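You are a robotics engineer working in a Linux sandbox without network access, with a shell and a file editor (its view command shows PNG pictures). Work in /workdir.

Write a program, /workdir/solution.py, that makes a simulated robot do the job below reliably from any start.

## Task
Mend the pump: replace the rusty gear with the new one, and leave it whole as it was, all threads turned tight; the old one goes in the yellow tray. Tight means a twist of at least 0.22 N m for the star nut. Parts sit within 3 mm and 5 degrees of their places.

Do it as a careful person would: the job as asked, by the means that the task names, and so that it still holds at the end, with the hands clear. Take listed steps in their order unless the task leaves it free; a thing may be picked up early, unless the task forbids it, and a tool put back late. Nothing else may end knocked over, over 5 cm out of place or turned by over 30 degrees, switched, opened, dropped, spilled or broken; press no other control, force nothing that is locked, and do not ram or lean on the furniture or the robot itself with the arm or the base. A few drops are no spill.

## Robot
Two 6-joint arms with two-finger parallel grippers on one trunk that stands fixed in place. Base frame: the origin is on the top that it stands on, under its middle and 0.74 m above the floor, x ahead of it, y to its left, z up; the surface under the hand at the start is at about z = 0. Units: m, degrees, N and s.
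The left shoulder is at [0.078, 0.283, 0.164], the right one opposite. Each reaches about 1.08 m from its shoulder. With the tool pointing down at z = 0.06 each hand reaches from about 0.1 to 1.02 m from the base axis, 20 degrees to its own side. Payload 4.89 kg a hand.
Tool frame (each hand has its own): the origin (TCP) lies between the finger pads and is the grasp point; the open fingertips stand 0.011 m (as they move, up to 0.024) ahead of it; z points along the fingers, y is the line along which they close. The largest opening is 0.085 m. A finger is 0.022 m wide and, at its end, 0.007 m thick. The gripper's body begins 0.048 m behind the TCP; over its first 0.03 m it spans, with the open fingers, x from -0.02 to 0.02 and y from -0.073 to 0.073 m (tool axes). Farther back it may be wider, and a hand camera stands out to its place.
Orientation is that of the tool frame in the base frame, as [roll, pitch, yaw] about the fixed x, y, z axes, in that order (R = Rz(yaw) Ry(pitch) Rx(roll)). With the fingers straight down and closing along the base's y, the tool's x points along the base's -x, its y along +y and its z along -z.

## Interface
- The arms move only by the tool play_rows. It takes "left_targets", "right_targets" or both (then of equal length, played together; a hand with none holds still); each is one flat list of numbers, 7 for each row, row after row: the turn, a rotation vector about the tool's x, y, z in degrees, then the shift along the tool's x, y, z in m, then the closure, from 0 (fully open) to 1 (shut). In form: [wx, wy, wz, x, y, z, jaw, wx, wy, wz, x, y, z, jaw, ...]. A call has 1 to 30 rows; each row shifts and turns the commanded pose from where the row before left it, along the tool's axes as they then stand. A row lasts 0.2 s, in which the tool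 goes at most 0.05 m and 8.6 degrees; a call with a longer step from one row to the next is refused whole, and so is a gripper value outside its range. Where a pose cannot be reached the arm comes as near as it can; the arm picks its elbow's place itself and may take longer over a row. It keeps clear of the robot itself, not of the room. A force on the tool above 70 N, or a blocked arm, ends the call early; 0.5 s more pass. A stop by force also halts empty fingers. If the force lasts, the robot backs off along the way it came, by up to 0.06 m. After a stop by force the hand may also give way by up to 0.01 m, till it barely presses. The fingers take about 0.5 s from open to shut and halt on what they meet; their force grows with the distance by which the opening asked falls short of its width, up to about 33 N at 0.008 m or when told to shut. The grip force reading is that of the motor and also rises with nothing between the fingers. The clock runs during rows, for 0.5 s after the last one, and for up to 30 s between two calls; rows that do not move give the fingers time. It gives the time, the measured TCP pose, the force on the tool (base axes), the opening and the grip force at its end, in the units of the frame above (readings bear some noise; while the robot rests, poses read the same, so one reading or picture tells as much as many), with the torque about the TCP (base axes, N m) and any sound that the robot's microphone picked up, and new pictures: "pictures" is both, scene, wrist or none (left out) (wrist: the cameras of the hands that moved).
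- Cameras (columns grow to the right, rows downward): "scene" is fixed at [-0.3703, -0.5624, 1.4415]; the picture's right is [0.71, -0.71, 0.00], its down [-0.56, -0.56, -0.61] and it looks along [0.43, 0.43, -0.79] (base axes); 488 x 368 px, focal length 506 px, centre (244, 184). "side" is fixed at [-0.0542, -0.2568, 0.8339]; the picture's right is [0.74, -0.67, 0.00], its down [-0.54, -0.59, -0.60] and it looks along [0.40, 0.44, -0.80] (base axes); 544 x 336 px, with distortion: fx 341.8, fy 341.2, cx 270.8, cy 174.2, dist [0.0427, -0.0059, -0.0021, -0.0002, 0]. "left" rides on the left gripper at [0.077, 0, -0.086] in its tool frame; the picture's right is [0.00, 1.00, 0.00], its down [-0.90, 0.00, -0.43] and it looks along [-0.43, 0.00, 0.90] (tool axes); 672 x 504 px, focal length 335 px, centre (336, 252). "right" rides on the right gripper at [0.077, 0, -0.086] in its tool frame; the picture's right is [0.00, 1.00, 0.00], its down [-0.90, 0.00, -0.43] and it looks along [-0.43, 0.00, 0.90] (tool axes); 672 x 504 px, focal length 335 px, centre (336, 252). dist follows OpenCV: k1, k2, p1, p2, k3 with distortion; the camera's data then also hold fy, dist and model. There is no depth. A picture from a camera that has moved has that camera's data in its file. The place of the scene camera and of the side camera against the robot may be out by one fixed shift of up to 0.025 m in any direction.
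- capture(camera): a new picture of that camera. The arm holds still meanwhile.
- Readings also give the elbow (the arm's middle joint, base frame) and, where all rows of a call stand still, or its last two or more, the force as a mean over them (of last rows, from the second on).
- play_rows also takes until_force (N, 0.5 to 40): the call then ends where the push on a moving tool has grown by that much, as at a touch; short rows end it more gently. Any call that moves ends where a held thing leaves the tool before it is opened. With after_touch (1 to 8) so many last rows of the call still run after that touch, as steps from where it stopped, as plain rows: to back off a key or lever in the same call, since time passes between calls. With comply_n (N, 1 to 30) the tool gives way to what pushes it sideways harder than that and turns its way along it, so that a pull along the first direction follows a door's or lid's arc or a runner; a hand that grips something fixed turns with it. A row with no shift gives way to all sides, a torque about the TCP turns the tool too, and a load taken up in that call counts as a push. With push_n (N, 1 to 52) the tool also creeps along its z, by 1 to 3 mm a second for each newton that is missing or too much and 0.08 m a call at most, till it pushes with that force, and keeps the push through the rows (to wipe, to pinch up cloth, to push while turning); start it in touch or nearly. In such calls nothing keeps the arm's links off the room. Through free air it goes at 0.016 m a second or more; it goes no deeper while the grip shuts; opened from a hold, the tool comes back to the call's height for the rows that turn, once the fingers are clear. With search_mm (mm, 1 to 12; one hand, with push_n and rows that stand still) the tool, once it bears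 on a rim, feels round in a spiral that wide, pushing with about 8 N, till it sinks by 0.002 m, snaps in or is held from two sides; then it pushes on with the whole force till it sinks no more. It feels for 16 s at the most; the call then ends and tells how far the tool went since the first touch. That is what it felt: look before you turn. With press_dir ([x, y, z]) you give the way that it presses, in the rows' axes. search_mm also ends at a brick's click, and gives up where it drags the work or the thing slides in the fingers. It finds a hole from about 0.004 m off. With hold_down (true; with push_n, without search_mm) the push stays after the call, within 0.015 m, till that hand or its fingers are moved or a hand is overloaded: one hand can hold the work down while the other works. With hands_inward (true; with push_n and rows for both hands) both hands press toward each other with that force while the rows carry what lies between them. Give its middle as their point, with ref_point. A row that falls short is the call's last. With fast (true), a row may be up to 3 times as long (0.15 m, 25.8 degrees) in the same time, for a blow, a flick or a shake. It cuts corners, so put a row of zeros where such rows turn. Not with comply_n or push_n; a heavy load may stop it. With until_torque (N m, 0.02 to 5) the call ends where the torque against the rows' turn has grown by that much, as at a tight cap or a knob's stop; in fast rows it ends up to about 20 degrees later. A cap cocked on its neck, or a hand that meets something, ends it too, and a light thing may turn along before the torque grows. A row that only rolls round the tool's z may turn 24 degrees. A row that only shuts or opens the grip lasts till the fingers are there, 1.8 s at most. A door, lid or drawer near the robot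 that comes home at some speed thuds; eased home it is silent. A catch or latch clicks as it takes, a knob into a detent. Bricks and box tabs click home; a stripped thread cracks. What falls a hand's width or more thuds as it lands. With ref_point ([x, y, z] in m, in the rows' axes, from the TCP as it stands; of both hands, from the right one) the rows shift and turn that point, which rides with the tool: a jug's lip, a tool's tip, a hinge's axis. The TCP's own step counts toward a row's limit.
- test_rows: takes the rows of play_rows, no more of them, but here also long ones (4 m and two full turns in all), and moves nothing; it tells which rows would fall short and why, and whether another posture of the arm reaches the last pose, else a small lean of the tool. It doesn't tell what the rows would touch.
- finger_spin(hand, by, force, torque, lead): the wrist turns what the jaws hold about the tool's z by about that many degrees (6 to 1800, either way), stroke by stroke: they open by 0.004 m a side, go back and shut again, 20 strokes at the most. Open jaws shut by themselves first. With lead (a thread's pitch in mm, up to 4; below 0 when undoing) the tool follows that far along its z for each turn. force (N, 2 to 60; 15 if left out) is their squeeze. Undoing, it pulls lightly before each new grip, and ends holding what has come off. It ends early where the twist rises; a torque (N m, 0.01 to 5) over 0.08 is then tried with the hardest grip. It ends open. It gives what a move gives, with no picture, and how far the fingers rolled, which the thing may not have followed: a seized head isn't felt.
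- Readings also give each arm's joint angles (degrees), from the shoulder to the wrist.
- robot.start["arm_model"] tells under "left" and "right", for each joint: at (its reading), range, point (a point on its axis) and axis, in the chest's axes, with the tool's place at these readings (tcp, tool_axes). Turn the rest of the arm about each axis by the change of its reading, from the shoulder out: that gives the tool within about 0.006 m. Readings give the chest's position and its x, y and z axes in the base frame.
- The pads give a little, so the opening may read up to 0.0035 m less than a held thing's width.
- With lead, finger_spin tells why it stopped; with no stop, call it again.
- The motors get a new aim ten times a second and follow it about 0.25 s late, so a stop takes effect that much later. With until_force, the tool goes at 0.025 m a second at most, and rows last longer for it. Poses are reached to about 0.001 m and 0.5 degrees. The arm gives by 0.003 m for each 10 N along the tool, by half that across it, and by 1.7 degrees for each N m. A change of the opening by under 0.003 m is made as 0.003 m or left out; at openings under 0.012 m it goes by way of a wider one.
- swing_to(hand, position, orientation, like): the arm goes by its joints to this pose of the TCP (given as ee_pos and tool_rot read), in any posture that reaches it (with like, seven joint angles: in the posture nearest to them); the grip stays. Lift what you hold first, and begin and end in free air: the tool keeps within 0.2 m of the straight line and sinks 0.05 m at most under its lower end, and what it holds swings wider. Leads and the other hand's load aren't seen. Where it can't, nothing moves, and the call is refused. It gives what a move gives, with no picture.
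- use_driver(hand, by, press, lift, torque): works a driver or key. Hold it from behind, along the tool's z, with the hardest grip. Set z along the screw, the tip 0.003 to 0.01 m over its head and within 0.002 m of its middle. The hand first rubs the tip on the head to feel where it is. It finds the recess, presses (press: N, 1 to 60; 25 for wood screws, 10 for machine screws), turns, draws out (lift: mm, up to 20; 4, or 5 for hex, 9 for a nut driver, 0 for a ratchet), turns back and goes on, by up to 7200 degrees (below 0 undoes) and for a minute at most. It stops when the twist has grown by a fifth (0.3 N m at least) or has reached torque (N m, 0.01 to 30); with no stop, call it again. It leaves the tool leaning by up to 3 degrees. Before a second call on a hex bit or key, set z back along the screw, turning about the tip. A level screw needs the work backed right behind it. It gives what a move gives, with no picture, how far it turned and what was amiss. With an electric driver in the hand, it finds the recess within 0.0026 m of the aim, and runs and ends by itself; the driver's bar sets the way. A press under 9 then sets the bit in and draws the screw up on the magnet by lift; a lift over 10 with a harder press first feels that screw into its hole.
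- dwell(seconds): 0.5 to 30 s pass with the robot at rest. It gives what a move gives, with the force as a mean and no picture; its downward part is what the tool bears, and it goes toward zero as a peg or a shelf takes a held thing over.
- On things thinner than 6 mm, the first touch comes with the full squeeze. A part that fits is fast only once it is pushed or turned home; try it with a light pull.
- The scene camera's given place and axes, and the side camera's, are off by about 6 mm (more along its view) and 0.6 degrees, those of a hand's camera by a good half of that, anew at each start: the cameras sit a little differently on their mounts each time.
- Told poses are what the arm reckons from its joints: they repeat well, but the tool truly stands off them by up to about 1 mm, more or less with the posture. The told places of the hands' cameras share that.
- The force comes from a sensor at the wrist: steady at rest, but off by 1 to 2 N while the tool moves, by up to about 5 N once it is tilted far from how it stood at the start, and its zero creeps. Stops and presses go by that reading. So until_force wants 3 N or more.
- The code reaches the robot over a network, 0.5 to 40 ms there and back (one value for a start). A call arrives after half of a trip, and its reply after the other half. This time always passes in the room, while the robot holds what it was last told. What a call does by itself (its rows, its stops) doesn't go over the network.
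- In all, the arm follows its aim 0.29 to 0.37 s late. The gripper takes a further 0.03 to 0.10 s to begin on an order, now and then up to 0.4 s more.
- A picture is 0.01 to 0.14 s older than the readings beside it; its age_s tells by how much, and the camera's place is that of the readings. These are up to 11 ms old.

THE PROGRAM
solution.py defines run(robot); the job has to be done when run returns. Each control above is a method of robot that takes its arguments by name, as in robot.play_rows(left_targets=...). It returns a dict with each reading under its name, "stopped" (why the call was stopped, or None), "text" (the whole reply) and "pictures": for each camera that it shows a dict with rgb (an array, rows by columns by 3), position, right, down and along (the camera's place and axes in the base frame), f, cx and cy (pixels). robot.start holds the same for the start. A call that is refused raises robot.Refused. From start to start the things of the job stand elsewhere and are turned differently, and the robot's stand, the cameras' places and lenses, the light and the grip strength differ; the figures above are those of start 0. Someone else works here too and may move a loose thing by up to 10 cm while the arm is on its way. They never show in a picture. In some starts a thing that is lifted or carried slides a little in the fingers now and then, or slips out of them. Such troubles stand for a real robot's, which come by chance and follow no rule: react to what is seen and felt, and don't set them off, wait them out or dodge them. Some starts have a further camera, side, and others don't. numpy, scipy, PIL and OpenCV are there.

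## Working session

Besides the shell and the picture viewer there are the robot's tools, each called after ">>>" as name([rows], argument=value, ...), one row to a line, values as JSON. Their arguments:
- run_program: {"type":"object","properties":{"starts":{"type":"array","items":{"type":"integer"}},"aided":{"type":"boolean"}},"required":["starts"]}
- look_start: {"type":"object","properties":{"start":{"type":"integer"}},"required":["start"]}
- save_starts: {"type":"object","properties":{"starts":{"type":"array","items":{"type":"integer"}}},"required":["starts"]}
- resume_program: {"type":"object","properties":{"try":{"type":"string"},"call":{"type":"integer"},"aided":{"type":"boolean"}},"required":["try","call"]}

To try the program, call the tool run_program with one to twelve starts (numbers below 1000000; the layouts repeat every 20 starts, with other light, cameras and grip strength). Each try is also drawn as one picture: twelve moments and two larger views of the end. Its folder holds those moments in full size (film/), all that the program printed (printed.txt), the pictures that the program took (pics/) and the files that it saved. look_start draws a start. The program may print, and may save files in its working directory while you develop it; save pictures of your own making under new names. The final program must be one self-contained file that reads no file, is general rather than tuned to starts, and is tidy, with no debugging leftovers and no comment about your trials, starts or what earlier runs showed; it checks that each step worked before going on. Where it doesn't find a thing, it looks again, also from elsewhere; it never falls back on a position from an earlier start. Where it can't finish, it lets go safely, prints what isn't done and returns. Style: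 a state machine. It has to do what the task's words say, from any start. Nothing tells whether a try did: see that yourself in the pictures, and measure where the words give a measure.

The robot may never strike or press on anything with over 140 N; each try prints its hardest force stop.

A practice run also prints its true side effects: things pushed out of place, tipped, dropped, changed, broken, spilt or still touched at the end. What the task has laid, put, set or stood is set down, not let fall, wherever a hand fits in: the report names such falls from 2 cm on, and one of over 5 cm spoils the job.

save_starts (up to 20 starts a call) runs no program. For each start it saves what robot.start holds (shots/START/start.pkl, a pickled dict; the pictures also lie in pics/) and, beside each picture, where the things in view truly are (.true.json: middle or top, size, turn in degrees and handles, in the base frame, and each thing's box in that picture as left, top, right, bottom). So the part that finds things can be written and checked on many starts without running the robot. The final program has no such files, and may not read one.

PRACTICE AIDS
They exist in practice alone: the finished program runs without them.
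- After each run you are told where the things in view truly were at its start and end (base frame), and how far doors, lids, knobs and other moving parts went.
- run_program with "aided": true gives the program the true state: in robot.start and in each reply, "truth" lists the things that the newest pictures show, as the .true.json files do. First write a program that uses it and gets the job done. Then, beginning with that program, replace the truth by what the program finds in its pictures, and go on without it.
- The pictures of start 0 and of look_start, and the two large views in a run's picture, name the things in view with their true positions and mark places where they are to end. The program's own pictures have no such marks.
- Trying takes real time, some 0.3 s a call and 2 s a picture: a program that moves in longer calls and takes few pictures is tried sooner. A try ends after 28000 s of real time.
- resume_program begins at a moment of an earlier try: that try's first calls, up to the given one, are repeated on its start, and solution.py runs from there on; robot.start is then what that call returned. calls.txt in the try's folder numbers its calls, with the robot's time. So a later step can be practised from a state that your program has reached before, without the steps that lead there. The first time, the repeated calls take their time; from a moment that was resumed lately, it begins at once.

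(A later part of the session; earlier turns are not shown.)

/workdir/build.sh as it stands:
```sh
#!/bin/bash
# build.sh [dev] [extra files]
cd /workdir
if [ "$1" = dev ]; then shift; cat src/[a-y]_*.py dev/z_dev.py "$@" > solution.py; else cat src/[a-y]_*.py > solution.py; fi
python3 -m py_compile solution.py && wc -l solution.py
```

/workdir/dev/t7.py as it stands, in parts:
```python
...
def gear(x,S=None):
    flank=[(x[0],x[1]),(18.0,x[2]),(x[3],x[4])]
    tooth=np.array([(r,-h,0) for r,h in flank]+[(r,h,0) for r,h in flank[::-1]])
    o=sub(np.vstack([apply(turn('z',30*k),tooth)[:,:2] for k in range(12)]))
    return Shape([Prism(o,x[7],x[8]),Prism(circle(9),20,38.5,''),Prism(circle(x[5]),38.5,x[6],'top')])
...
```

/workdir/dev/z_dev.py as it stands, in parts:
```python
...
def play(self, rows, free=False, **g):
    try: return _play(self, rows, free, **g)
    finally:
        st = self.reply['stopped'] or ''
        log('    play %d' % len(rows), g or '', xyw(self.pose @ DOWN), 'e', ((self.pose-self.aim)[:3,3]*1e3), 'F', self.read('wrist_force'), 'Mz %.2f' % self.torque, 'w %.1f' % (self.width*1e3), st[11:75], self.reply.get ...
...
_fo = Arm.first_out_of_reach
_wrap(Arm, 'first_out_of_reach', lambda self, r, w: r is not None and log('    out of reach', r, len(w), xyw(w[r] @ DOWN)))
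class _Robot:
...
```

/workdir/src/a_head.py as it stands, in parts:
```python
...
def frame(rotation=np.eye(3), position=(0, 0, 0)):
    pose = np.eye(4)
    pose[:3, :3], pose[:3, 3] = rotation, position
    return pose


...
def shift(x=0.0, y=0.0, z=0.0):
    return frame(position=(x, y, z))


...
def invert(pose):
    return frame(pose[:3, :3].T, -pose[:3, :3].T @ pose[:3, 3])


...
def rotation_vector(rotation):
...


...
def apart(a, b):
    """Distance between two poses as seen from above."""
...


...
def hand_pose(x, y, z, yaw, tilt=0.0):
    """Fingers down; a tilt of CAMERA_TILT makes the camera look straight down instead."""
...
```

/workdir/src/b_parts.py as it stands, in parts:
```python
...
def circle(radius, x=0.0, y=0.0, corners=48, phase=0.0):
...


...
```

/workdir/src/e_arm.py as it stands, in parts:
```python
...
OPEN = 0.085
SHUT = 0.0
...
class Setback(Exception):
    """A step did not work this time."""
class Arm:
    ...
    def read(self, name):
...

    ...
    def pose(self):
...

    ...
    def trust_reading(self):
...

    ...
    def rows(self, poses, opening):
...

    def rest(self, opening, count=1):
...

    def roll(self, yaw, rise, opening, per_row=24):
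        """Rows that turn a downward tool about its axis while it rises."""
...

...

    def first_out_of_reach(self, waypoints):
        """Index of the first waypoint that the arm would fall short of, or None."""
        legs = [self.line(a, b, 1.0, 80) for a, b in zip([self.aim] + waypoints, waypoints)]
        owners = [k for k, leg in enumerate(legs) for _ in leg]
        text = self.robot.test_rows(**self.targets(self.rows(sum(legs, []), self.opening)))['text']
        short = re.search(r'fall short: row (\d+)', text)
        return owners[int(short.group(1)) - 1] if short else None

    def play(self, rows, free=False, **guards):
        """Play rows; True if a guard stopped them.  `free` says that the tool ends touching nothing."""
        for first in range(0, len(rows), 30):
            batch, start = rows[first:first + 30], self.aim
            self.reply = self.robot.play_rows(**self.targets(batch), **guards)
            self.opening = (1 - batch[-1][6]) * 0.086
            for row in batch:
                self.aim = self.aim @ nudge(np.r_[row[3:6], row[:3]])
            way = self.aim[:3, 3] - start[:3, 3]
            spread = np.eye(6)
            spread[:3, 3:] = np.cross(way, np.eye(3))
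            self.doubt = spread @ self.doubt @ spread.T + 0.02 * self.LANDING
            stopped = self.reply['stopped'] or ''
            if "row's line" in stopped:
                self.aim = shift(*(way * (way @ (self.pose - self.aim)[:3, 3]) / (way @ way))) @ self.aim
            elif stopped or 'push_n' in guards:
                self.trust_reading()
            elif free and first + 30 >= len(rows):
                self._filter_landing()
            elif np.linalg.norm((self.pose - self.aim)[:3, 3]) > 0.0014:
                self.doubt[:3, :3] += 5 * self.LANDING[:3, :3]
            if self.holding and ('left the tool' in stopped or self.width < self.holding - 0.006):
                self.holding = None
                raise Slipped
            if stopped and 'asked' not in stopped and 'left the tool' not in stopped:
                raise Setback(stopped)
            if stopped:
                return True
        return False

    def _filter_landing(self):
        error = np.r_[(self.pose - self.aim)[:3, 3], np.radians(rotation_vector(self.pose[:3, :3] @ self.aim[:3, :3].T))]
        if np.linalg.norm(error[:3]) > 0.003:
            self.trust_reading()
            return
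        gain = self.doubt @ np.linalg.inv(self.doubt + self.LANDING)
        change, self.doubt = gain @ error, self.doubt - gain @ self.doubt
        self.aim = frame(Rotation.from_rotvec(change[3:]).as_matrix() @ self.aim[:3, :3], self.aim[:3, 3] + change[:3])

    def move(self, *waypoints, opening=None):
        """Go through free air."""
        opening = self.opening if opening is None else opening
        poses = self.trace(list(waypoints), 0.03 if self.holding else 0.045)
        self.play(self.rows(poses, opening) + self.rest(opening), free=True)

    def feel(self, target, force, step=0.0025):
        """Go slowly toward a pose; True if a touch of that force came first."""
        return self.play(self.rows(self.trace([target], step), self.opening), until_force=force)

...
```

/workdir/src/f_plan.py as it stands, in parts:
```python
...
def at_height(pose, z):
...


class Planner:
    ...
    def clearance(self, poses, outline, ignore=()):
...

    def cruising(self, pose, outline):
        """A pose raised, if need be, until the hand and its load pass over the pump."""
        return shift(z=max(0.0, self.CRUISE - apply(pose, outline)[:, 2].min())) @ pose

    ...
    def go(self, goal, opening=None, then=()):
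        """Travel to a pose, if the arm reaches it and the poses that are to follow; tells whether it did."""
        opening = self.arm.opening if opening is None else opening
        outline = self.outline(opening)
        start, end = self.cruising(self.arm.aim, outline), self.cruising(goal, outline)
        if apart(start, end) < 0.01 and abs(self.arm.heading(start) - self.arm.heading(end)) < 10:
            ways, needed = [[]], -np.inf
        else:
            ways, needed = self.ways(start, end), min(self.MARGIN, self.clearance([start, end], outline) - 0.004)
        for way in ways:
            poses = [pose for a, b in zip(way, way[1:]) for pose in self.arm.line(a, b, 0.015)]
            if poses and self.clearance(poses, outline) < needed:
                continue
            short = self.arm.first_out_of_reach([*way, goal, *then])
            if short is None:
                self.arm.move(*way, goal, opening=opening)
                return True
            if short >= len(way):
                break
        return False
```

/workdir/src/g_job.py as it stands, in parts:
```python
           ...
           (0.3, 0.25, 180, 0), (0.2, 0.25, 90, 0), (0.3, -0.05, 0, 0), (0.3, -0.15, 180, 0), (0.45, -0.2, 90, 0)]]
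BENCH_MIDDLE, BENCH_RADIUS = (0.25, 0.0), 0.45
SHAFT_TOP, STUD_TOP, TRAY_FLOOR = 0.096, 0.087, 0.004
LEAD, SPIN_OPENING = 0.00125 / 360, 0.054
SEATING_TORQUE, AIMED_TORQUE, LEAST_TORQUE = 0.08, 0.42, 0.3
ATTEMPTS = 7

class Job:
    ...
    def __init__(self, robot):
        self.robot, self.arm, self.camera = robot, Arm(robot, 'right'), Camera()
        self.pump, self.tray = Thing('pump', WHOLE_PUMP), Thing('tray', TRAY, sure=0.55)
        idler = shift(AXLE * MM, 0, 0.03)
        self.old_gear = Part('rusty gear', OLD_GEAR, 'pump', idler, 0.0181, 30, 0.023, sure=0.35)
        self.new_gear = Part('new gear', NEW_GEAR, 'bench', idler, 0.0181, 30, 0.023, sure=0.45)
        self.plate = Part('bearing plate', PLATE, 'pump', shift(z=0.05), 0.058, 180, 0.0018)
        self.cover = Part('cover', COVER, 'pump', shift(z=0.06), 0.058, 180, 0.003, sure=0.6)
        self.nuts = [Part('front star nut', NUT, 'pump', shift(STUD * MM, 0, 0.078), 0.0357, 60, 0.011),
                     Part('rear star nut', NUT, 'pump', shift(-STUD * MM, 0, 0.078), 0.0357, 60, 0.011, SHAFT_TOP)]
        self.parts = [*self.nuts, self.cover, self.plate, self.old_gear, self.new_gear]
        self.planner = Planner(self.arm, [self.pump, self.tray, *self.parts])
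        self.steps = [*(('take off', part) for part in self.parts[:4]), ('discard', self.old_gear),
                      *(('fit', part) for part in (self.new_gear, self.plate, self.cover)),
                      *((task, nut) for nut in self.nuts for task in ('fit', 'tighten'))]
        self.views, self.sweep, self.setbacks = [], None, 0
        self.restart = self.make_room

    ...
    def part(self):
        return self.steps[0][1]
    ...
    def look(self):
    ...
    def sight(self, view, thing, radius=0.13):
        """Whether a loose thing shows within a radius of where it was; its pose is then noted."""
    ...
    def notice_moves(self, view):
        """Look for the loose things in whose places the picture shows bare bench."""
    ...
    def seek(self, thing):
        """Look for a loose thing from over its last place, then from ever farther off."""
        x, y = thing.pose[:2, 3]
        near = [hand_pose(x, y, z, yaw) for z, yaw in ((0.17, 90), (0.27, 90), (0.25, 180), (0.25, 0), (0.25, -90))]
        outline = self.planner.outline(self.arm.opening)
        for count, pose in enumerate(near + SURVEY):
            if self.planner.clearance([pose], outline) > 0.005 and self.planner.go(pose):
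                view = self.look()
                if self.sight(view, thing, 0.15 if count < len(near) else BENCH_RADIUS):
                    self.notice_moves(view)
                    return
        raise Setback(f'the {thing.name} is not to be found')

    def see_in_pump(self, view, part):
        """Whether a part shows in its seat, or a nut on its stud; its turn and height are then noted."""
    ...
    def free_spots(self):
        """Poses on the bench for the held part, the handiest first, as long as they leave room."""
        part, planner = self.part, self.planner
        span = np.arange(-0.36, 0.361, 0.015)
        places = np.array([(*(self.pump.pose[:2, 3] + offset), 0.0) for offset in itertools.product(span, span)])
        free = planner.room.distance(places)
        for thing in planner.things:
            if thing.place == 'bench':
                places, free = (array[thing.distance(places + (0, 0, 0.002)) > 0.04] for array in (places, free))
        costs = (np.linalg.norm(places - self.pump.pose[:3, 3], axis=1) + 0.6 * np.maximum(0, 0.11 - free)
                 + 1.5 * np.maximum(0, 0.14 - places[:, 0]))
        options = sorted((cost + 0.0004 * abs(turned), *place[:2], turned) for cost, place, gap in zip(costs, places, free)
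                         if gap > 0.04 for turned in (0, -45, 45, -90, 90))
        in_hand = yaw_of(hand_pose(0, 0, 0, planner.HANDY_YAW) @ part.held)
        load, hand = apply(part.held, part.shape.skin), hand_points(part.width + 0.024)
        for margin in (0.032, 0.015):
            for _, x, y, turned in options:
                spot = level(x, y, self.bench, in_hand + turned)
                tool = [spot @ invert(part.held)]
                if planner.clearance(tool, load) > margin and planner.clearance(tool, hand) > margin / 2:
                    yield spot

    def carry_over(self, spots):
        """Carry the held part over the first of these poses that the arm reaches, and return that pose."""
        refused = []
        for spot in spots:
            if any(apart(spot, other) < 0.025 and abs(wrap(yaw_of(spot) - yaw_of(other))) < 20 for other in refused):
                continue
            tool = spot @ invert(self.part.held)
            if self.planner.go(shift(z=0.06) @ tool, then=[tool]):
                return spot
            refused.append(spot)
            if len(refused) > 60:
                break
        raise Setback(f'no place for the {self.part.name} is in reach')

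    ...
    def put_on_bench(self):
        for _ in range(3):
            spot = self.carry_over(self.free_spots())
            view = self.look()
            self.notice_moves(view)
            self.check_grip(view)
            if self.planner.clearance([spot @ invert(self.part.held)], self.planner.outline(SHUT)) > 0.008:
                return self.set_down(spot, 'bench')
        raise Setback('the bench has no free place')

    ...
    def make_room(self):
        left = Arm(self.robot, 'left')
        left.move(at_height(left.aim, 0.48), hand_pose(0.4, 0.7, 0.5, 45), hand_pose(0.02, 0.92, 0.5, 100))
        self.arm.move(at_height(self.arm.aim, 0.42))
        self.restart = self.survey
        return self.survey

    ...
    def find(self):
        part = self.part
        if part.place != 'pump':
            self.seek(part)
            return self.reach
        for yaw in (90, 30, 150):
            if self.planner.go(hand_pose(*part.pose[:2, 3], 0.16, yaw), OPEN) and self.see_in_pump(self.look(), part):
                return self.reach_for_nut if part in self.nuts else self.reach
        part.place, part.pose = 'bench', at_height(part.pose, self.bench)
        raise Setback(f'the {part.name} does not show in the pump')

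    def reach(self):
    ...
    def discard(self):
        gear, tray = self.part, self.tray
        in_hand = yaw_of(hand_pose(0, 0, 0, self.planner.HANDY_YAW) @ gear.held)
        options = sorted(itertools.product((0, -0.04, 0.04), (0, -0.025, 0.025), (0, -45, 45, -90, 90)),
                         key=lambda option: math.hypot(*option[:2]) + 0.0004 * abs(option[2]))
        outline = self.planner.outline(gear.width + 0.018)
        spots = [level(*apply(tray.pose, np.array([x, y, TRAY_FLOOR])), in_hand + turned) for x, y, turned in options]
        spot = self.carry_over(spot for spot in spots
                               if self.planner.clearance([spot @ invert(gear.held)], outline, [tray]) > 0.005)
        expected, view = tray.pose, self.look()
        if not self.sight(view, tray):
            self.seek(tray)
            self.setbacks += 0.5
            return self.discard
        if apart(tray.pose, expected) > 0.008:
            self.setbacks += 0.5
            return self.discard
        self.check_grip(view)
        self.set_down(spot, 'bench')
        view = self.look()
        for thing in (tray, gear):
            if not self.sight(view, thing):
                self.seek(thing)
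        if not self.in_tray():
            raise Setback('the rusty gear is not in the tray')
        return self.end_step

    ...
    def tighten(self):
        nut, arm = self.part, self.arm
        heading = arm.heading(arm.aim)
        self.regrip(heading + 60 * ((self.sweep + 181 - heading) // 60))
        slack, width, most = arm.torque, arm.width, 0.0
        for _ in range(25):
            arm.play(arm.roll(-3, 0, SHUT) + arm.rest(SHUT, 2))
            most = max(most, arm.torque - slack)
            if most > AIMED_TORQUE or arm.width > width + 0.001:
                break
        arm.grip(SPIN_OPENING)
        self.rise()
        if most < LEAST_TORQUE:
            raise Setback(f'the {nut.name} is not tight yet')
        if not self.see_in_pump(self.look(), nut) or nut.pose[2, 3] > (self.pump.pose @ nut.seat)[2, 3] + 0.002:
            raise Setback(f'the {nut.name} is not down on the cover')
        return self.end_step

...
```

```bash
cd /workdir; python3 - <<'E'
p='src/e_arm.py'; s=open(p).read()
s=s.replace("def first_out_of_reach(self, waypoints):","def first_out_of_reach(self, waypoints, opening):")
s=s.replace("self.rows(sum(legs, []), self.opening)))['text']","self.rows(sum(legs, []), opening)))['text']")
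s=s.replace("""            elif free and first + 30 >= len(rows):
                self._filter_landing()
            elif np.linalg.norm((self.pose - self.aim)[:3, 3]) > 0.0014:
                self.doubt[:3, :3] += 5 * self.LANDING[:3, :3]
""","""            elif free and first + 30 >= len(rows):
                stopped = self._land()
""")
a=s.index("    def _filter_landing"); b=s.index("    def move(")
s=s[:a]+'''    def _land(self):
        """Correct the aim by the pose reached in free air; says so if the arm fell short."""
        turned = np.radians(rotation_vector(self.pose[:3, :3] @ self.aim[:3, :3].T))
        error = np.r_[(self.pose - self.aim)[:3, 3], turned]
        if np.linalg.norm(error[:3]) > 0.003:
            self.trust_reading()
            return 'the arm fell short' if np.linalg.norm(error[:3]) > 0.008 else ''
        self.doubt[:3, :3] += np.diag(np.where(np.abs(error[:3]) > 0.0012, error[:3] ** 2, 0))
        gain = self.doubt @ np.linalg.inv(self.doubt + self.LANDING)
        change, self.doubt = gain @ error, self.doubt - gain @ self.doubt
        self.aim = frame(Rotation.from_rotvec(change[3:]).as_matrix() @ self.aim[:3, :3], self.aim[:3, 3] + change[:3])
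        return ''

'''+s[b:]
s=s.replace("self.opening), until_force=force)","self.opening), free=True, until_force=force)")
open(p,'w').write(s)

p='src/f_plan.py'; s=open(p).read()
s=s.replace("self.arm.first_out_of_reach([*way, goal, *then])","self.arm.first_out_of_reach([*way, goal, *then], OPEN if self.arm.holding else opening)")
open(p,'w').write(s)

p='src/g_job.py'; s=open(p).read()
s=s.replace("LEAD, SPIN_OPENING = 0.00125 / 360, 0.054","LEAD, SPIN_OPENING = 0.00125 / 360, 0.06")
s=s.replace("0.011, SHAFT_TOP)]","0.011, 0.0945)]")
s=s.replace("""        left.move(at_height(left.aim, 0.48), hand_pose(0.4, 0.7, 0.5, 45), hand_pose(0.02, 0.92, 0.5, 100))
""","""        left.move(at_height(left.aim, 0.48), *LEFT_RETREAT)
""")
s=s.replace("BENCH_MIDDLE, BENCH_RADIUS =","""LEFT_RETREAT = [hand_pose(x, y, 0.5, yaw) for x, y, yaw in [(0.4, 0.7, 45), (0.02, 0.92, 100), (-0.33, 0.75, 145)]]
BENCH_MIDDLE, BENCH_RADIUS =""")
s=s.replace("""                 + 1.5 * np.maximum(0, 0.14 - places[:, 0]))
""","""                 + planner.crampedness(places))
""")
s=s.replace("""            if self.planner.go(shift(z=0.06) @ tool, then=[tool]):
                return spot
""","""            around = [shift(*offset) @ tool for offset in circle(leeway, corners=6)]
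            if self.planner.go(shift(z=0.06) @ tool, then=[tool, *around]):
                return spot
""")
s=s.replace("def carry_over(self, spots):","def carry_over(self, spots, leeway):")
s=s.replace("Carry the held part over the first of these poses that the arm reaches, and return that pose.","Carry the held part over the first of these poses that is in reach with leeway; returns that pose.")
s=s.replace("self.carry_over(self.free_spots())","self.carry_over(self.free_spots(), 0.03)")
s=s.replace("""        spot = self.carry_over(spot for spot in spots
                               if self.planner.clearance([spot @ invert(gear.held)], outline, [tray]) > 0.005)
""","""        spots = [spot for spot in spots if self.planner.clearance([spot @ invert(gear.held)], outline, [tray]) > 0.005]
        spot = self.carry_over(spots, 0.005)
""")
s=s.replace("""                if self.sight(view, thing, 0.15 if count < len(near) else BENCH_RADIUS):
                    self.notice_moves(view)
                    return
""","""                fell_back = thing in self.parts and apart(thing.pose, self.pump.pose @ thing.seat) < 0.05
                if (fell_back and self.see_in_pump(view, thing)
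                        or self.sight(view, thing, 0.15 if count < len(near) else BENCH_RADIUS)):
                    return self.notice_moves(view)
""")
s=s.replace("""            self.seek(part)
            return self.reach
        for yaw in (90, 30, 150):
            if self.planner.go(hand_pose(*part.pose[:2, 3], 0.16, yaw), OPEN) and self.see_in_pump(self.look(), part):
                return self.reach_for_nut if part in self.nuts else self.reach
        part.place, part.pose = 'bench', at_height(part.pose, self.bench)
        raise Setback(f'the {part.name} does not show in the pump')
""","""            self.seek(part)
        elif not any(self.planner.go(hand_pose(*part.pose[:2, 3], 0.16, yaw), OPEN)
                     and self.see_in_pump(self.look(), part) for yaw in (90, 30, 150)):
            part.place, part.pose = 'bench', at_height(part.pose, self.bench)
            raise Setback(f'the {part.name} does not show in the pump')
        return self.reach_for_nut if part in self.nuts and part.place == 'pump' else self.reach
""")
s=s.replace("""        slack, width, most = arm.torque, arm.width, 0.0
        for _ in range(25):
            arm.play(arm.roll(-3, 0, SHUT) + arm.rest(SHUT, 2))
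            most = max(most, arm.torque - slack)
""","""        torques, width, most = [arm.torque], arm.width, 0.0
        for _ in range(25):
            arm.play(arm.roll(-3, 0, SHUT) + arm.rest(SHUT, 2))
            torques.append(arm.torque)
            most = max(most, np.mean(torques[-2:]) - torques[0])
""")
s=s.replace("0.08, 0.42, 0.3\n","0.08, 0.4, 0.3\n")
open(p,'w').write(s)

p='src/f_plan.py'; s=open(p).read()
s=s.replace("""    def cruising(""","""    def crampedness(self, places):
        \"\"\"A cost for places near the trunk or the arms' bases, where the arm gets in its own way.\"\"\"
        posts = [((0, 0), 0.2), (self.arm.base, 0.32), (self.arm.base * (1, -1), 0.32)]
        return sum(1.5 * np.maximum(0, room - np.linalg.norm(places[:, :2] - post, axis=1)) for post, room in posts)

    def cruising(""")
open(p,'w').write(s)
p='dev/z_dev.py'; s=open(p).read()
s=s.replace("lambda self, r, w:","lambda self, r, w, o:")
open(p,'w').write(s)
E
python3 dev/t10.py | sed 's/array//g; s/\[[0-9, ]*\] \[\[.*\]\] //'; ./build.sh dev
```

```text
10 3.9s [([271., -70., -90.]), ([ 181., -100.,  -90.]), ([226., 215., 180.]), ([  91., -115.,  -90.])]
12 3.6s [([240.,  15., -90.]), ([195., -45., -90.]), ([ 345., -105.,  -90.]), ([ 60., 210., -90.])]
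13 5.9s [([200., -35., -90.]), ([290., -35., -90.]), ([ 380., -110.,  -90.]), ([125., 190., -90.])]
14 4.5s [([200., -35., -90.]), ([320., -20., 180.]), ([125., 190., -90.]), ([230., 280., -45.])]
18 4.9s [([201., -35., -90.]), ([291., -35., -90.]), ([381., -65., -90.]), ([141., -95., -45.])]
0 4.6s [([290., -35., -90.]), ([170., -20., -90.]), ([245., 265., 180.]), ([ 110., -125.,  -90.])]
4 4.5s [([185., -35., -90.]), ([ 170., -110.,  -90.]), ([125., 190., -90.]), ([ 275.,  265., -180.])]
5 6.1s [([ 335.,  -20., -135.]), ([140., 190., -90.]), ([275., 265., 180.]), ([ 365., -185., -135.])]
6 2.6s [([ 190.,   70., -135.]), ([205.,  -5., -90.]), ([340., 265., -45.]), ([ 160.,  160., -135.])]
7 2.1s [([235.,  -5., -90.]), ([ 265.,   55., -135.]), ([190., -80., -45.]), ([ 310., -170.,  -90.])]
8 1.4s [([175., 135., -90.]), ([250.,  15., -90.]), ([325., -60., 180.]), ([190., -90., -90.])]
9 2.5s [([240.,  15., -90.]), ([195., -45., -90.]), ([ 60., 210., -90.]), ([ 345., -150.,  -90.])]
1 1.9s [([190.,  15., -90.]), ([250., -30., -90.]), ([ 325.,  -75., -135.]), ([ 25., 225., -90.])]
17 2.0s [([235.,  45., -90.]), ([ 265.,  105., -135.]), ([190., -30., -45.]), ([325., -90., -90.])]
2 2.2s [([240.,  15., -90.]), ([195., -45., -90.]), ([330., -30., -90.]), ([ 345., -195.,  -90.])]
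1519 solution.py
```

>>> run_program(starts=[7,8,9,10,11,12,13,14,16,17,18,19], aided=true)

```text
start 7: the program ran to its end; ended at 484 s after 310 calls; force stops 0; side effects: none; picture: runs/016_start7/film.png
truly, at the start (base frame, m): drive gear middle [0.145, 0.118, 0.063], turned -90.0 degrees; new gear middle [0.237, 0.123, 0.02], turned -62.0 degrees; bearing plate middle [0.145, 0.1, 0.055], turned -90.0 degrees; pump cover middle [0.145, 0.1, 0.069], turned -90.0 degrees; star nut middle [0.145, 0.151, 0.089], turned -90.0 degrees; star nut middle [0.145, 0.049, 0.089], turned -90.0 degrees; yellow tray top [0.165, -0.26, 0.004], turned -90.0 degrees; repair tool box lid middle [0.489, -0.33, 0.167], turned to -0.0 degrees (shut 0.0, open 105.0); leaflet middle [0.436, 0.135, 0.133], turned -86.0 degrees; repair tool box middle [0.49, -0.33, 0.062], turned -90.0 degrees
truly, at the end (base frame, m): drive gear middle [0.145, 0.118, 0.063], turned -90.0 degrees; new gear middle [0.237, 0.123, 0.02], turned -62.0 degrees; bearing plate middle [0.04, 0.22, 0.005], turned -90.0 degrees; pump cover middle [0.295, -0.125, 0.009], turned -90.0 degrees; star nut middle [0.191, -0.064, 0.011], turned 150.0 degrees; star nut middle [0.236, -0.005, 0.011], turned 150.0 degrees; rusty gear middle [0.159, -0.125, 0.02], turned -60.0 degrees; yellow tray top [0.165, -0.26, 0.004], turned -90.0 degrees; worn parts tray middle [0.165, -0.26, 0.013], turned -90.0 degrees; leaflet middle [0.436, 0.135, 0.133], turned -86.0 degrees; repair tool box lid middle [0.489, -0.33, 0.167], turned to -0.0 degrees (shut 0.0, open 105.0); repair tool box middle [0.49, -0.33, 0.062], turned -90.0 degrees
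truly, parts that move: repair tool box lid turns from 0 (shut) to 105 (open) degrees: -0 at the start, -0 to -0 on the way, -0 at the end
discard: no place for the rusty gear is in reach
discard: no place for the rusty gear is in reach
discard: no place for the rusty gear is in reach
discard: no place for the rusty gear is in reach
discard: no place for the rusty gear is in reach
discard: no place for the rusty gear is in reach
discard: no place for the rusty gear is in reach
Not done: discard the rusty gear, fit the new gear, fit the bearing plate, fit the cover, fit the front star nut, tighten the front star nut, fit the rear star nut, tighten the rear star nut

start 8: the program ran to its end; ended at 786 s after 422 calls; force stops 0; side effects: none; picture: runs/016_start8/film.png
truly, at the start (base frame, m): drive gear middle [0.295, 0.168, 0.063], turned -90.0 degrees; new gear middle [0.163, 0.058, 0.02], turned -17.0 degrees; bearing plate middle [0.295, 0.15, 0.055], turned -90.0 degrees; pump cover middle [0.295, 0.15, 0.069], turned -90.0 degrees; star nut middle [0.295, 0.201, 0.089], turned -90.0 degrees; star nut middle [0.295, 0.099, 0.089], turned -90.0 degrees; yellow tray top [0.315, -0.21, 0.004], turned -90.0 degrees; repair tool box lid middle [0.639, -0.28, 0.167], turned to -0.0 degrees (shut 0.0, open 105.0); repair tool box middle [0.64, -0.28, 0.062], turned -90.0 degrees; leaflet middle [0.506, 0.219, 0.133], turned -110.0 degrees; worn parts tray middle [0.315, -0.21, 0.013], turned -90.0 degrees
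truly, at the end (base frame, m): drive gear middle [0.295, 0.168, 0.063], turned -90.0 degrees; bearing plate middle [0.295, 0.15, 0.055], turned -90.0 degrees; pump cover middle [0.296, 0.15, 0.069], turned -90.0 degrees; star nut middle [0.295, 0.201, 0.089], turned 63.0 degrees; star nut middle [0.295, 0.099, 0.089], turned -112.0 degrees; rusty gear middle [0.314, -0.21, 0.024], turned -75.0 degrees; yellow tray top [0.315, -0.21, 0.004], turned -90.0 degrees; worn parts tray middle [0.315, -0.21, 0.013], turned -90.0 degrees; repair tool box lid middle [0.639, -0.28, 0.167], turned to -0.0 degrees (shut 0.0, open 105.0); repair tool box middle [0.64, -0.28, 0.062], turned -90.0 degrees
truly, parts that move: repair tool box lid turns from 0 (shut) to 105 (open) degrees: -0 at the start, -0 to -0 on the way, -0 at the end
The pump is mended and the rusty gear is in the tray.

start 9: the program ran to its end; ended at 774 s after 438 calls; force stops 0; side effects: none; picture: runs/016_start9/film.png
truly, at the start (base frame, m): new gear middle [0.261, 0.291, 0.02], turned -74.0 degrees; bearing plate middle [0.195, 0.15, 0.055], turned -90.0 degrees; pump cover middle [0.195, 0.15, 0.069], turned -90.0 degrees; star nut middle [0.195, 0.201, 0.089], turned -90.0 degrees; star nut middle [0.195, 0.099, 0.089], turned -90.0 degrees; yellow tray top [0.215, -0.21, 0.004], turned -90.0 degrees; leaflet middle [0.444, 0.171, 0.133], turned -86.0 degrees; repair tool box lid middle [0.539, -0.28, 0.167], turned to -0.0 degrees (shut 0.0, open 105.0); repair tool box middle [0.54, -0.28, 0.062], turned -90.0 degrees; worn parts tray middle [0.215, -0.21, 0.013], turned -90.0 degrees
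truly, at the end (base frame, m): new gear middle [0.195, 0.132, 0.05], turned -75.0 degrees; bearing plate middle [0.195, 0.15, 0.055], turned -90.0 degrees; pump cover middle [0.195, 0.15, 0.069], turned -90.0 degrees; star nut middle [0.195, 0.201, 0.089], turned 61.0 degrees; star nut middle [0.195, 0.099, 0.089], turned -119.0 degrees; rusty gear middle [0.238, -0.209, 0.024], turned -75.0 degrees; yellow tray top [0.215, -0.21, 0.004], turned -90.0 degrees; worn parts tray middle [0.215, -0.21, 0.013], turned -90.0 degrees; repair tool box lid middle [0.539, -0.28, 0.167], turned to -0.0 degrees (shut 0.0, open 105.0); repair tool box middle [0.54, -0.28, 0.062], turned -90.0 degrees
truly, parts that move: repair tool box lid turns from 0 (shut) to 105 (open) degrees: -0 at the start, -0 to -0 on the way, -0 at the end
park: the bearing plate slipped out of the fingers
The pump is mended and the rusty gear is in the tray.

start 10: the program ran to its end; ended at 515 s after 307 calls; force stops 0; side effects: none; picture: runs/016_start10/film.png
truly, at the start (base frame, m): drive gear middle [0.195, 0.068, 0.063], turned -90.0 degrees; new gear middle [0.25, -0.141, 0.02], turned -119.0 degrees; bearing plate middle [0.195, 0.05, 0.055], turned -90.0 degrees; pump cover middle [0.195, 0.05, 0.069], turned -90.0 degrees; star nut middle [0.195, 0.101, 0.089], turned -90.0 degrees; star nut middle [0.195, -0.001, 0.089], turned -90.0 degrees; yellow tray top [0.215, -0.31, 0.004], turned -90.0 degrees; repair tool box lid middle [0.539, -0.38, 0.167], turned to -0.0 degrees (shut 0.0, open 105.0); repair tool box middle [0.54, -0.38, 0.062], turned -90.0 degrees; leaflet middle [0.457, 0.101, 0.133], turned -89.0 degrees; worn parts tray middle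 [0.215, -0.31, 0.013], turned -90.0 degrees
truly, at the end (base frame, m): drive gear middle [0.195, 0.068, 0.063], turned -90.0 degrees; new gear middle [0.25, -0.141, 0.02], turned -119.0 degrees; bearing plate middle [0.09, -0.116, 0.005], turned -90.0 degrees; pump cover middle [0.224, 0.215, 0.009], turned -180.0 degrees; star nut middle [0.18, -0.1, 0.011], turned -30.0 degrees; star nut middle [0.27, -0.07, 0.011], turned 150.0 degrees; rusty gear middle [0.301, 0.021, 0.02], turned 90.0 degrees; yellow tray top [0.215, -0.31, 0.004], turned -90.0 degrees; leaflet middle [0.457, 0.101, 0.133], turned -89.0 degrees; worn parts tray middle [0.215, -0.31, 0.013], turned -90.0 degrees
truly, parts that move: repair tool box lid turns from 0 (shut) to 105 (open) degrees: -0 at the start, -0 to -0 on the way, -0 at the end
discard: no place for the rusty gear is in reach
discard: no place for the rusty gear is in reach
discard: no place for the rusty gear is in reach
grasp: the rusty gear is no longer where it was
discard: no place for the rusty gear is in reach
discard: no place for the rusty gear is in reach
discard: no place for the rusty gear is in reach
Not done: discard the rusty gear, fit the new gear, fit the bearing plate, fit the cover, fit the front star nut, tighten the front star nut, fit the rear star nut, tighten the rear star nut

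start 11: the program ran to its end; ended at 790 s after 428 calls; force stops 0; side effects: none; picture: runs/016_start11/film.png
truly, at the start (base frame, m): drive gear middle [0.195, 0.168, 0.063], turned -90.0 degrees; new gear middle [0.269, 0.005, 0.02], turned -179.0 degrees; bearing plate middle [0.195, 0.15, 0.055], turned -90.0 degrees; pump cover middle [0.195, 0.15, 0.069], turned -90.0 degrees; star nut middle [0.195, 0.201, 0.089], turned -90.0 degrees; star nut middle [0.195, 0.099, 0.089], turned -90.0 degrees; yellow tray top [0.215, -0.21, 0.004], turned -90.0 degrees; leaflet middle [0.455, 0.206, 0.133], turned -100.0 degrees; repair tool box lid middle [0.539, -0.28, 0.167], turned to -0.0 degrees (shut 0.0, open 105.0)
truly, at the end (base frame, m): drive gear middle [0.195, 0.168, 0.063], turned -91.0 degrees; new gear middle [0.195, 0.132, 0.05], turned -165.0 degrees; bearing plate middle [0.195, 0.15, 0.055], turned -90.0 degrees; pump cover middle [0.195, 0.15, 0.069], turned -90.0 degrees; star nut middle [0.195, 0.201, 0.089], turned 64.0 degrees; star nut middle [0.195, 0.099, 0.089], turned 62.0 degrees; rusty gear middle [0.239, -0.209, 0.024], turned -75.0 degrees; yellow tray top [0.215, -0.21, 0.004], turned -90.0 degrees; worn parts tray middle [0.215, -0.21, 0.013], turned -90.0 degrees; repair tool box lid middle [0.539, -0.28, 0.167], turned to -0.0 degrees (shut 0.0, open 105.0); repair tool box middle [0.54, -0.28, 0.062], turned -90.0 degrees
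truly, parts that move: repair tool box lid turns from 0 (shut) to 105 (open) degrees: -0 at the start, -0 to -0 on the way, -0 at the end
The pump is mended and the rusty gear is in the tray.

start 12: the program ran to its end; ended at 801 s after 425 calls; force stops 0; side effects: none; picture: runs/016_start12/film.png
truly, at the start (base frame, m): drive gear middle [0.195, 0.168, 0.063], turned -90.0 degrees; new gear middle [0.272, 0.131, 0.02], turned -124.0 degrees; bearing plate middle [0.195, 0.15, 0.055], turned -90.0 degrees; pump cover middle [0.195, 0.15, 0.069], turned -90.0 degrees; star nut middle [0.195, 0.201, 0.089], turned -90.0 degrees; star nut middle [0.195, 0.099, 0.089], turned -90.0 degrees; yellow tray top [0.215, -0.21, 0.004], turned -90.0 degrees; leaflet middle [0.455, 0.195, 0.133], turned -98.0 degrees; repair tool box lid middle [0.539, -0.28, 0.167], turned to -0.0 degrees (shut 0.0, open 105.0); repair tool box middle [0.54, -0.28, 0.062], turned -90.0 degrees
truly, at the end (base frame, m): drive gear middle [0.195, 0.168, 0.063], turned -89.0 degrees; new gear middle [0.195, 0.132, 0.05], turned -15.0 degrees; bearing plate middle [0.195, 0.15, 0.055], turned -90.0 degrees; pump cover middle [0.195, 0.15, 0.069], turned -90.0 degrees; star nut middle [0.195, 0.201, 0.089], turned -55.0 degrees; star nut middle [0.195, 0.099, 0.089], turned -120.0 degrees; rusty gear middle [0.239, -0.21, 0.024], turned -75.0 degrees; yellow tray top [0.215, -0.21, 0.004], turned -90.0 degrees; worn parts tray middle [0.215, -0.21, 0.013], turned -90.0 degrees; repair tool box lid middle [0.539, -0.28, 0.167], turned to -0.0 degrees (shut 0.0, open 105.0); repair tool box middle [0.54, -0.28, 0.062], turned -90.0 degrees
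truly, parts that move: repair tool box lid turns from 0 (shut) to 105 (open) degrees: -0 at the start, -0 to -0 on the way, -0 at the end
The pump is mended and the rusty gear is in the tray.

start 13: the program ran to its end; ended at 761 s after 429 calls; force stops 0; side effects: none; picture: runs/016_start13/film.png
truly, at the start (base frame, m): drive gear middle [0.245, 0.118, 0.063], turned -90.0 degrees; new gear middle [0.144, 0.037, 0.02], turned 105.0 degrees; bearing plate middle [0.245, 0.1, 0.055], turned -90.0 degrees; pump cover middle [0.245, 0.1, 0.069], turned -90.0 degrees; star nut middle [0.245, 0.151, 0.089], turned -90.0 degrees; star nut middle [0.245, 0.049, 0.089], turned -90.0 degrees; yellow tray top [0.265, -0.26, 0.004], turned -90.0 degrees; leaflet middle [0.522, 0.175, 0.133], turned -91.0 degrees; repair tool box lid middle [0.589, -0.33, 0.167], turned to -0.0 degrees (shut 0.0, open 105.0); repair tool box middle [0.59, -0.33, 0.062], turned -90.0 degrees; worn parts tray middle [0.265, -0.26, 0.013], turned -90.0 degrees
truly, at the end (base frame, m): drive gear middle [0.245, 0.118, 0.063], turned -91.0 degrees; bearing plate middle [0.245, 0.1, 0.055], turned -90.0 degrees; pump cover middle [0.245, 0.1, 0.069], turned -90.0 degrees; star nut middle [0.245, 0.151, 0.089], turned -115.0 degrees; star nut middle [0.245, 0.049, 0.089], turned -124.0 degrees; rusty gear middle [0.263, -0.22, 0.024], turned -75.0 degrees; yellow tray top [0.265, -0.26, 0.004], turned -90.0 degrees; worn parts tray middle [0.265, -0.26, 0.013], turned -90.0 degrees; repair tool box lid middle [0.589, -0.33, 0.167], turned to -0.0 degrees (shut 0.0, open 105.0); repair tool box middle [0.59, -0.33, 0.062], turned -90.0 degrees
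truly, parts that move: repair tool box lid turns from 0 (shut) to 105 (open) degrees: -0 at the start, -0 to -0 on the way, -0 at the end
grasp: the bearing plate is no longer where it was
The pump is mended and the rusty gear is in the tray.

start 14: the program ran to its end; ended at 816 s after 438 calls; force stops 0; side effects: none; picture: runs/016_start14/film.png
truly, at the start (base frame, m): drive gear middle [0.245, 0.118, 0.063], turned -90.0 degrees; new gear middle [0.093, -0.044, 0.02], turned 167.0 degrees; bearing plate middle [0.245, 0.1, 0.055], turned -90.0 degrees; pump cover middle [0.245, 0.1, 0.069], turned -90.0 degrees; star nut middle [0.245, 0.151, 0.089], turned -90.0 degrees; star nut middle [0.245, 0.049, 0.089], turned -90.0 degrees; yellow tray top [0.283, -0.158, 0.004], turned 76.0 degrees; repair tool box lid middle [0.589, -0.33, 0.167], turned to -0.0 degrees (shut 0.0, open 105.0); leaflet middle [0.483, 0.118, 0.133], turned -89.0 degrees; repair tool box middle [0.59, -0.33, 0.062], turned -90.0 degrees; worn parts tray middle [0.283, -0.158, 0.013], turned 76.0 degrees
truly, at the end (base frame, m): drive gear middle [0.245, 0.118, 0.063], turned -90.0 degrees; new gear middle [0.245, 0.082, 0.05], turned 165.0 degrees; bearing plate middle [0.245, 0.101, 0.055], turned -90.0 degrees; pump cover middle [0.245, 0.1, 0.069], turned -90.0 degrees; star nut middle [0.245, 0.151, 0.089], turned 64.0 degrees; star nut middle [0.245, 0.049, 0.089], turned 59.0 degrees; rusty gear middle [0.283, -0.157, 0.024], turned -75.0 degrees; yellow tray top [0.283, -0.158, 0.004], turned 76.0 degrees; worn parts tray middle [0.283, -0.158, 0.013], turned 76.0 degrees; repair tool box lid middle [0.589, -0.33, 0.167], turned to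 -0.0 degrees (shut 0.0, open 105.0); leaflet middle [0.483, 0.118, 0.133], turned -89.0 degrees; repair tool box middle [0.59, -0.33, 0.062], turned -90.0 degrees
truly, parts that move: repair tool box lid turns from 0 (shut) to 105 (open) degrees: -0 at the start, -0 to -0 on the way, -0 at the end
grasp: the bearing plate is no longer where it was
The pump is mended and the rusty gear is in the tray.

start 16: the program ran to its end; ended at 798 s after 460 calls; force stops 0; side effects: none; picture: runs/016_start16/film.png
truly, at the start (base frame, m): drive gear middle [0.195, 0.168, 0.063], turned -90.0 degrees; new gear middle [0.265, -0.014, 0.02], turned 123.0 degrees; bearing plate middle [0.195, 0.15, 0.055], turned -90.0 degrees; pump cover middle [0.195, 0.15, 0.069], turned -90.0 degrees; star nut middle [0.195, 0.201, 0.089], turned -90.0 degrees; star nut middle [0.195, 0.099, 0.089], turned -90.0 degrees; yellow tray top [0.215, -0.21, 0.004], turned -90.0 degrees; leaflet middle [0.457, 0.265, 0.133], turned -82.0 degrees; repair tool box lid middle [0.539, -0.28, 0.167], turned to -0.0 degrees (shut 0.0, open 105.0)
truly, at the end (base frame, m): drive gear middle [0.195, 0.168, 0.063], turned -90.0 degrees; new gear middle [0.195, 0.132, 0.05], turned 105.0 degrees; bearing plate middle [0.194, 0.15, 0.055], turned -90.0 degrees; pump cover middle [0.195, 0.15, 0.069], turned -90.0 degrees; star nut middle [0.195, 0.201, 0.089], turned 124.0 degrees; star nut middle [0.195, 0.099, 0.089], turned -116.0 degrees; rusty gear middle [0.239, -0.21, 0.024], turned -75.0 degrees; yellow tray top [0.215, -0.21, 0.004], turned -90.0 degrees; worn parts tray middle [0.215, -0.21, 0.013], turned -90.0 degrees; repair tool box lid middle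 [0.539, -0.28, 0.167], turned to -0.0 degrees (shut 0.0, open 105.0); repair tool box middle [0.54, -0.28, 0.062], turned -90.0 degrees
truly, parts that move: repair tool box lid turns from 0 (shut) to 105 (open) degrees: -0 at the start, -0 to -0 on the way, -0 at the end
tighten: the front star nut is not tight yet
grasp: the rear star nut is no longer where it was
The pump is mended and the rusty gear is in the tray.

start 17: the program ran to its end; ended at 770 s after 426 calls; force stops 0; side effects: none; picture: runs/016_start17/film.png
truly, at the start (base frame, m): drive gear middle [0.145, 0.168, 0.063], turned -90.0 degrees; new gear middle [-0.009, -0.097, 0.02], turned -178.0 degrees; bearing plate middle [0.145, 0.15, 0.055], turned -90.0 degrees; pump cover middle [0.145, 0.15, 0.069], turned -90.0 degrees; star nut middle [0.145, 0.201, 0.089], turned -90.0 degrees; star nut middle [0.145, 0.099, 0.089], turned -90.0 degrees; yellow tray top [0.165, -0.21, 0.004], turned -90.0 degrees; leaflet middle [0.403, 0.238, 0.133], turned -76.0 degrees; repair tool box lid middle [0.489, -0.28, 0.167], turned to -0.0 degrees (shut 0.0, open 105.0)
truly, at the end (base frame, m): drive gear middle [0.145, 0.168, 0.063], turned -91.0 degrees; new gear middle [0.145, 0.132, 0.05], turned -165.0 degrees; bearing plate middle [0.145, 0.15, 0.055], turned -90.0 degrees; pump cover middle [0.145, 0.15, 0.069], turned -90.0 degrees; star nut middle [0.145, 0.201, 0.089], turned -118.0 degrees; star nut middle [0.145, 0.099, 0.089], turned 62.0 degrees; rusty gear middle [0.189, -0.17, 0.024], turned -75.0 degrees; yellow tray top [0.165, -0.21, 0.004], turned -90.0 degrees; worn parts tray middle [0.165, -0.21, 0.013], turned -90.0 degrees; repair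 tool box lid middle [0.489, -0.28, 0.167], turned to -0.0 degrees (shut 0.0, open 105.0); repair tool box middle [0.49, -0.28, 0.062], turned -90.0 degrees
truly, parts that move: repair tool box lid turns from 0 (shut) to 105 (open) degrees: -0 at the start, -0 to -0 on the way, -0 at the end
The pump is mended and the rusty gear is in the tray.

start 18: the program ran to its end; ended at 797 s after 425 calls; force stops 0; side effects: none; picture: runs/016_start18/film.png
truly, at the start (base frame, m): drive gear middle [0.245, 0.118, 0.063], turned -90.0 degrees; new gear middle [0.21, 0.214, 0.02], turned 141.0 degrees; bearing plate middle [0.245, 0.1, 0.055], turned -90.0 degrees; pump cover middle [0.245, 0.1, 0.069], turned -90.0 degrees; star nut middle [0.245, 0.151, 0.089], turned -90.0 degrees; star nut middle [0.245, 0.049, 0.089], turned -90.0 degrees; yellow tray top [0.265, -0.26, 0.004], turned -90.0 degrees; repair tool box lid middle [0.589, -0.33, 0.167], turned to -0.0 degrees (shut 0.0, open 105.0); leaflet middle [0.509, 0.238, 0.133], turned -91.0 degrees; repair tool box middle [0.59, -0.33, 0.062], turned -90.0 degrees; worn parts tray middle [0.265, -0.26, 0.013], turned -90.0 degrees
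truly, at the end (base frame, m): drive gear middle [0.245, 0.118, 0.063], turned -92.0 degrees; new gear middle [0.245, 0.082, 0.05], turned 135.0 degrees; bearing plate middle [0.245, 0.099, 0.055], turned -90.0 degrees; pump cover middle [0.245, 0.1, 0.069], turned -90.0 degrees; star nut middle [0.245, 0.151, 0.089], turned 59.0 degrees; star nut middle [0.245, 0.049, 0.089], turned -113.0 degrees; rusty gear middle [0.264, -0.22, 0.024], turned -75.0 degrees; yellow tray top [0.265, -0.26, 0.004], turned -90.0 degrees; worn parts tray middle [0.265, -0.26, 0.013], turned -90.0 degrees; repair tool box lid middle [0.589, -0.33, 0.167], turned to -0.0 degrees (shut 0.0, open 105.0); repair tool box middle [0.59, -0.33, 0.062], turned -90.0 degrees
truly, parts that move: repair tool box lid turns from 0 (shut) to 105 (open) degrees: -0 at the start, -0 to -0 on the way, -0 at the end
The pump is mended and the rusty gear is in the tray.

start 19: the program ran to its end; ended at 900 s after 519 calls; force stops 0; side effects: none; picture: runs/016_start19/film.png
truly, at the start (base frame, m): drive gear middle [0.245, 0.118, 0.063], turned -90.0 degrees; new gear middle [0.144, 0.004, 0.02], turned -122.0 degrees; bearing plate middle [0.245, 0.1, 0.055], turned -90.0 degrees; pump cover middle [0.245, 0.1, 0.069], turned -90.0 degrees; star nut middle [0.245, 0.151, 0.089], turned -90.0 degrees; star nut middle [0.245, 0.049, 0.089], turned -90.0 degrees; yellow tray top [0.265, -0.26, 0.004], turned -90.0 degrees; repair tool box lid middle [0.589, -0.33, 0.167], turned to -0.0 degrees (shut 0.0, open 105.0); leaflet middle [0.43, 0.169, 0.133], turned -82.0 degrees; repair tool box middle [0.59, -0.33, 0.062], turned -90.0 degrees; worn parts tray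 middle [0.265, -0.26, 0.013], turned -90.0 degrees
truly, at the end (base frame, m): drive gear middle [0.245, 0.118, 0.063], turned -89.0 degrees; new gear middle [0.245, 0.082, 0.05], turned -105.0 degrees; bearing plate middle [0.245, 0.1, 0.055], turned -90.0 degrees; pump cover middle [0.245, 0.1, 0.069], turned -90.0 degrees; star nut middle [0.245, 0.151, 0.089], turned -111.0 degrees; star nut middle [0.245, 0.049, 0.089], turned 58.0 degrees; rusty gear middle [0.289, -0.22, 0.024], turned -75.0 degrees; yellow tray top [0.265, -0.26, 0.004], turned -90.0 degrees; worn parts tray middle [0.265, -0.26, 0.013], turned -90.0 degrees; repair tool box lid middle [0.589, -0.33, 0.167], turned to -0.0 degrees (shut 0.0, open 105.0); repair tool box middle [0.59, -0.33, 0.062], turned -90.0 degrees
truly, parts that move: repair tool box lid turns from 0 (shut) to 105 (open) degrees: -0 at the start, -0 to -0 on the way, -0 at the end
grasp: the bearing plate is no longer where it was
fit: the bearing plate slipped out of the fingers
tighten: the front star nut is not tight yet
tighten: the rear star nut is not tight yet
The pump is mended and the rusty gear is in the tray.
```

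```bash
cd /workdir; N=6 python3 dev/sum.py runs/016_*
```

```text
--- 016_start10
  discard discard rusty gear c193 | !! Setback no place for the rusty gear is in reach [195.6 31.8 148.8 -90.1 179.8]
  discard discard rusty gear c212 | !! Setback no place for the rusty gear is in reach [301.3 20.8 47.3 -51.9 179.6]
  discard discard rusty gear c231 | !! Setback no place for the rusty gear is in reach [301.2 20.2 46.2 0. 180. ]
  grasp discard rusty gear c244 |  shows_at rusty gear False [301.8 20.1 -0.1 150.5 0. ] 0.00 true [0.327, -0.033, 0.02] 152.0 0
  grasp discard rusty gear c244 | !! Setback the rusty gear is no longer where it was [301.8 19.4 47.1 120.2 179.9]
  find discard rusty gear c250 |  shows_at rusty gear False [301.8 20.1 -0.1 150.5 0. ] 0.00 true [0.327, -0.033, 0.02] 152.0 0
  recover discard rusty gear c299 | END real 843 cpu 46 clock 515
--- 016_start11
  park take off cover c165 |  in hand 0.92 [ -0.5 -0.2 -22.8 179.9 0.2] -> [ -0.8 0. -28.6 180. 0.3]
  fit fit new gear c219 |  in hand 0.55 [ -0. 0.1 -46.8 -60. 0.1] -> [ -0.7 0. -45.7 -60.2 0.2]
  fit fit cover c257 |  in hand 0.92 [ 0.8 0. -22.9 180. 0.1] -> [ 0.6 0. -29.4 -179.9 0.6]
  inspect [] c418 | END real 1407 cpu 48 clock 790
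--- 016_start12
  park take off rear nut c144 |  in hand 0.78 [ 0.4 0.2 -33.4 0. 0.1] -> [ 0.9 0.1 -35. -0.1 0.4]
  fit fit new gear c215 |  in hand 0.78 [ -0.7 0.1 -46.6 -0.1 0.3] -> [ -1.6 0.2 -45.5 0.2 0.3]
  inspect [] c415 | END real 1390 cpu 49 clock 801
--- 016_start13
  grasp fit plate c223 |  shows_at bearing plate False [138.8 205.3 -1. -89.7 0. ] 0.02 true [0.177, 0.258, 0.005] -89.0 0
  grasp fit plate c223 | !! Setback the bearing plate is no longer where it was [138.5 205.3 69.7 90.1 179.9]
  find fit plate c226 |  shows_at bearing plate False [138.8 205.3 -1. -89.7 0. ] 0.00 true [0.188, 0.273, 0.005] -89.0 0
  inspect [] c419 | END real 1320 cpu 50 clock 761
--- 016_start14
  grasp fit plate c234 |  shows_at bearing plate False [229.9 280. -0.5 -44.5 0. ] 0.02 true [0.279, 0.256, 0.005] -45.0 0
  grasp fit plate c234 | !! Setback the bearing plate is no longer where it was [229.8 280.8 70.6 45.4 179.9]
  find fit plate c237 |  shows_at bearing plate False [229.9 280. -0.5 -44.5 0. ] 0.02 true [0.279, 0.256, 0.005] -45.0 0
  inspect [] c428 | END real 1401 cpu 51 clock 816
--- 016_start16
  tighten tighten front nut c300 | !! Setback the front star nut is not tight yet [194.9 99.3 133.8 44.9 179.9]
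  grasp fit rear nut c373 |  shows_at rear star nut False [194.7 -0. -0.3 45.4 0. ] 0.00 true [0.137, -0.01, 0.011] 106.0 0
  grasp fit rear nut c373 | !! Setback the rear star nut is no longer where it was [194.9 -0.3 83.6 -21.6 179.8]
  find fit rear nut c376 |  shows_at rear star nut False [194.7 -0. -0.3 45.4 0. ] 0.00 true [0.107, -0.015, 0.011] 106.0 0
  inspect [] c450 | END real 1373 cpu 50 clock 798
--- 016_start17
  park take off cover c161 |  in hand 0.91 [ -0.4 -0. -22.6 -179.9 0.1] -> [ -0.7 -0. -27.5 180. 0.3]
  inspect [] c416 | END real 1421 cpu 45 clock 770
--- 016_start18
  fit fit plate c235 |  in hand 0.92 [ -0.4 -0.1 -20. -179.9 0.2] -> [ -0.1 -0.1 -24.9 -179.9 0.5]
  inspect [] c415 | END real 1396 cpu 47 clock 797
--- 016_start19
  grasp fit plate c228 |  shows_at bearing plate False [ 394.9 -154.7 0.2 -89.9 0. ] 0.01 true [0.406, -0.219, 0.005] -89.0 0
  grasp fit plate c228 | !! Setback the bearing plate is no longer where it was [ 394.3 -154.9 71.3 -142.8 179.8]
  find fit plate c231 |  shows_at bearing plate False [ 394.9 -154.7 0.2 -89.9 0. ] 0.01 true [0.408, -0.229, 0.005] -89.0 0
  fit fit plate c242 |  in hand 0.91 [ -0.4 0.2 -21.3 179.9 0.1] -> [ -0.7 0.1 -25.6 -180. 0.1]
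  fit fit plate c242 | !! Slipped [244.7 100. 111.5 -90.3 179.9]
  offer_nut fit front nut c296 |  in hand 0.83 [ -0. 0.1 -34.3 -0.1 0.1] -> [ 0.2 0.1 -30.9 -0.1 0.1]
  inspect [] c509 | END real 1617 cpu 50 clock 900
--- 016_start7
  discard discard rusty gear c188 | !! Setback no place for the rusty gear is in reach [144.2 82. 150.7 -90.3 179.9]
  discard discard rusty gear c207 | !! Setback no place for the rusty gear is in reach [ 160.6 -124.5 48.2 -157.4 179.8]
  discard discard rusty gear c226 | !! Setback no place for the rusty gear is in reach [220.9 220.3 48.1 -90.6 179.7]
  discard discard rusty gear c245 | !! Setback no place for the rusty gear is in reach [ 160.1 -124.1 47.7 89.9 179.8]
  discard discard rusty gear c264 | !! Setback no place for the rusty gear is in reach [ 160.3 -124.5 46.8 90.4 179.8]
  discard discard rusty gear c283 | !! Setback no place for the rusty gear is in reach [ 159.9 -124.6 47.8 -90.6 179.9]
  recover discard rusty gear c302 | END real 843 cpu 46 clock 484
--- 016_start8
  inspect [] c412 | END real 1349 cpu 46 clock 786
--- 016_start9
  park take off plate c178 | !! Slipped [215.9 107.9 138.1 179.9 179.9]
  inspect [] c428 | END real 1350 cpu 52 clock 774
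```

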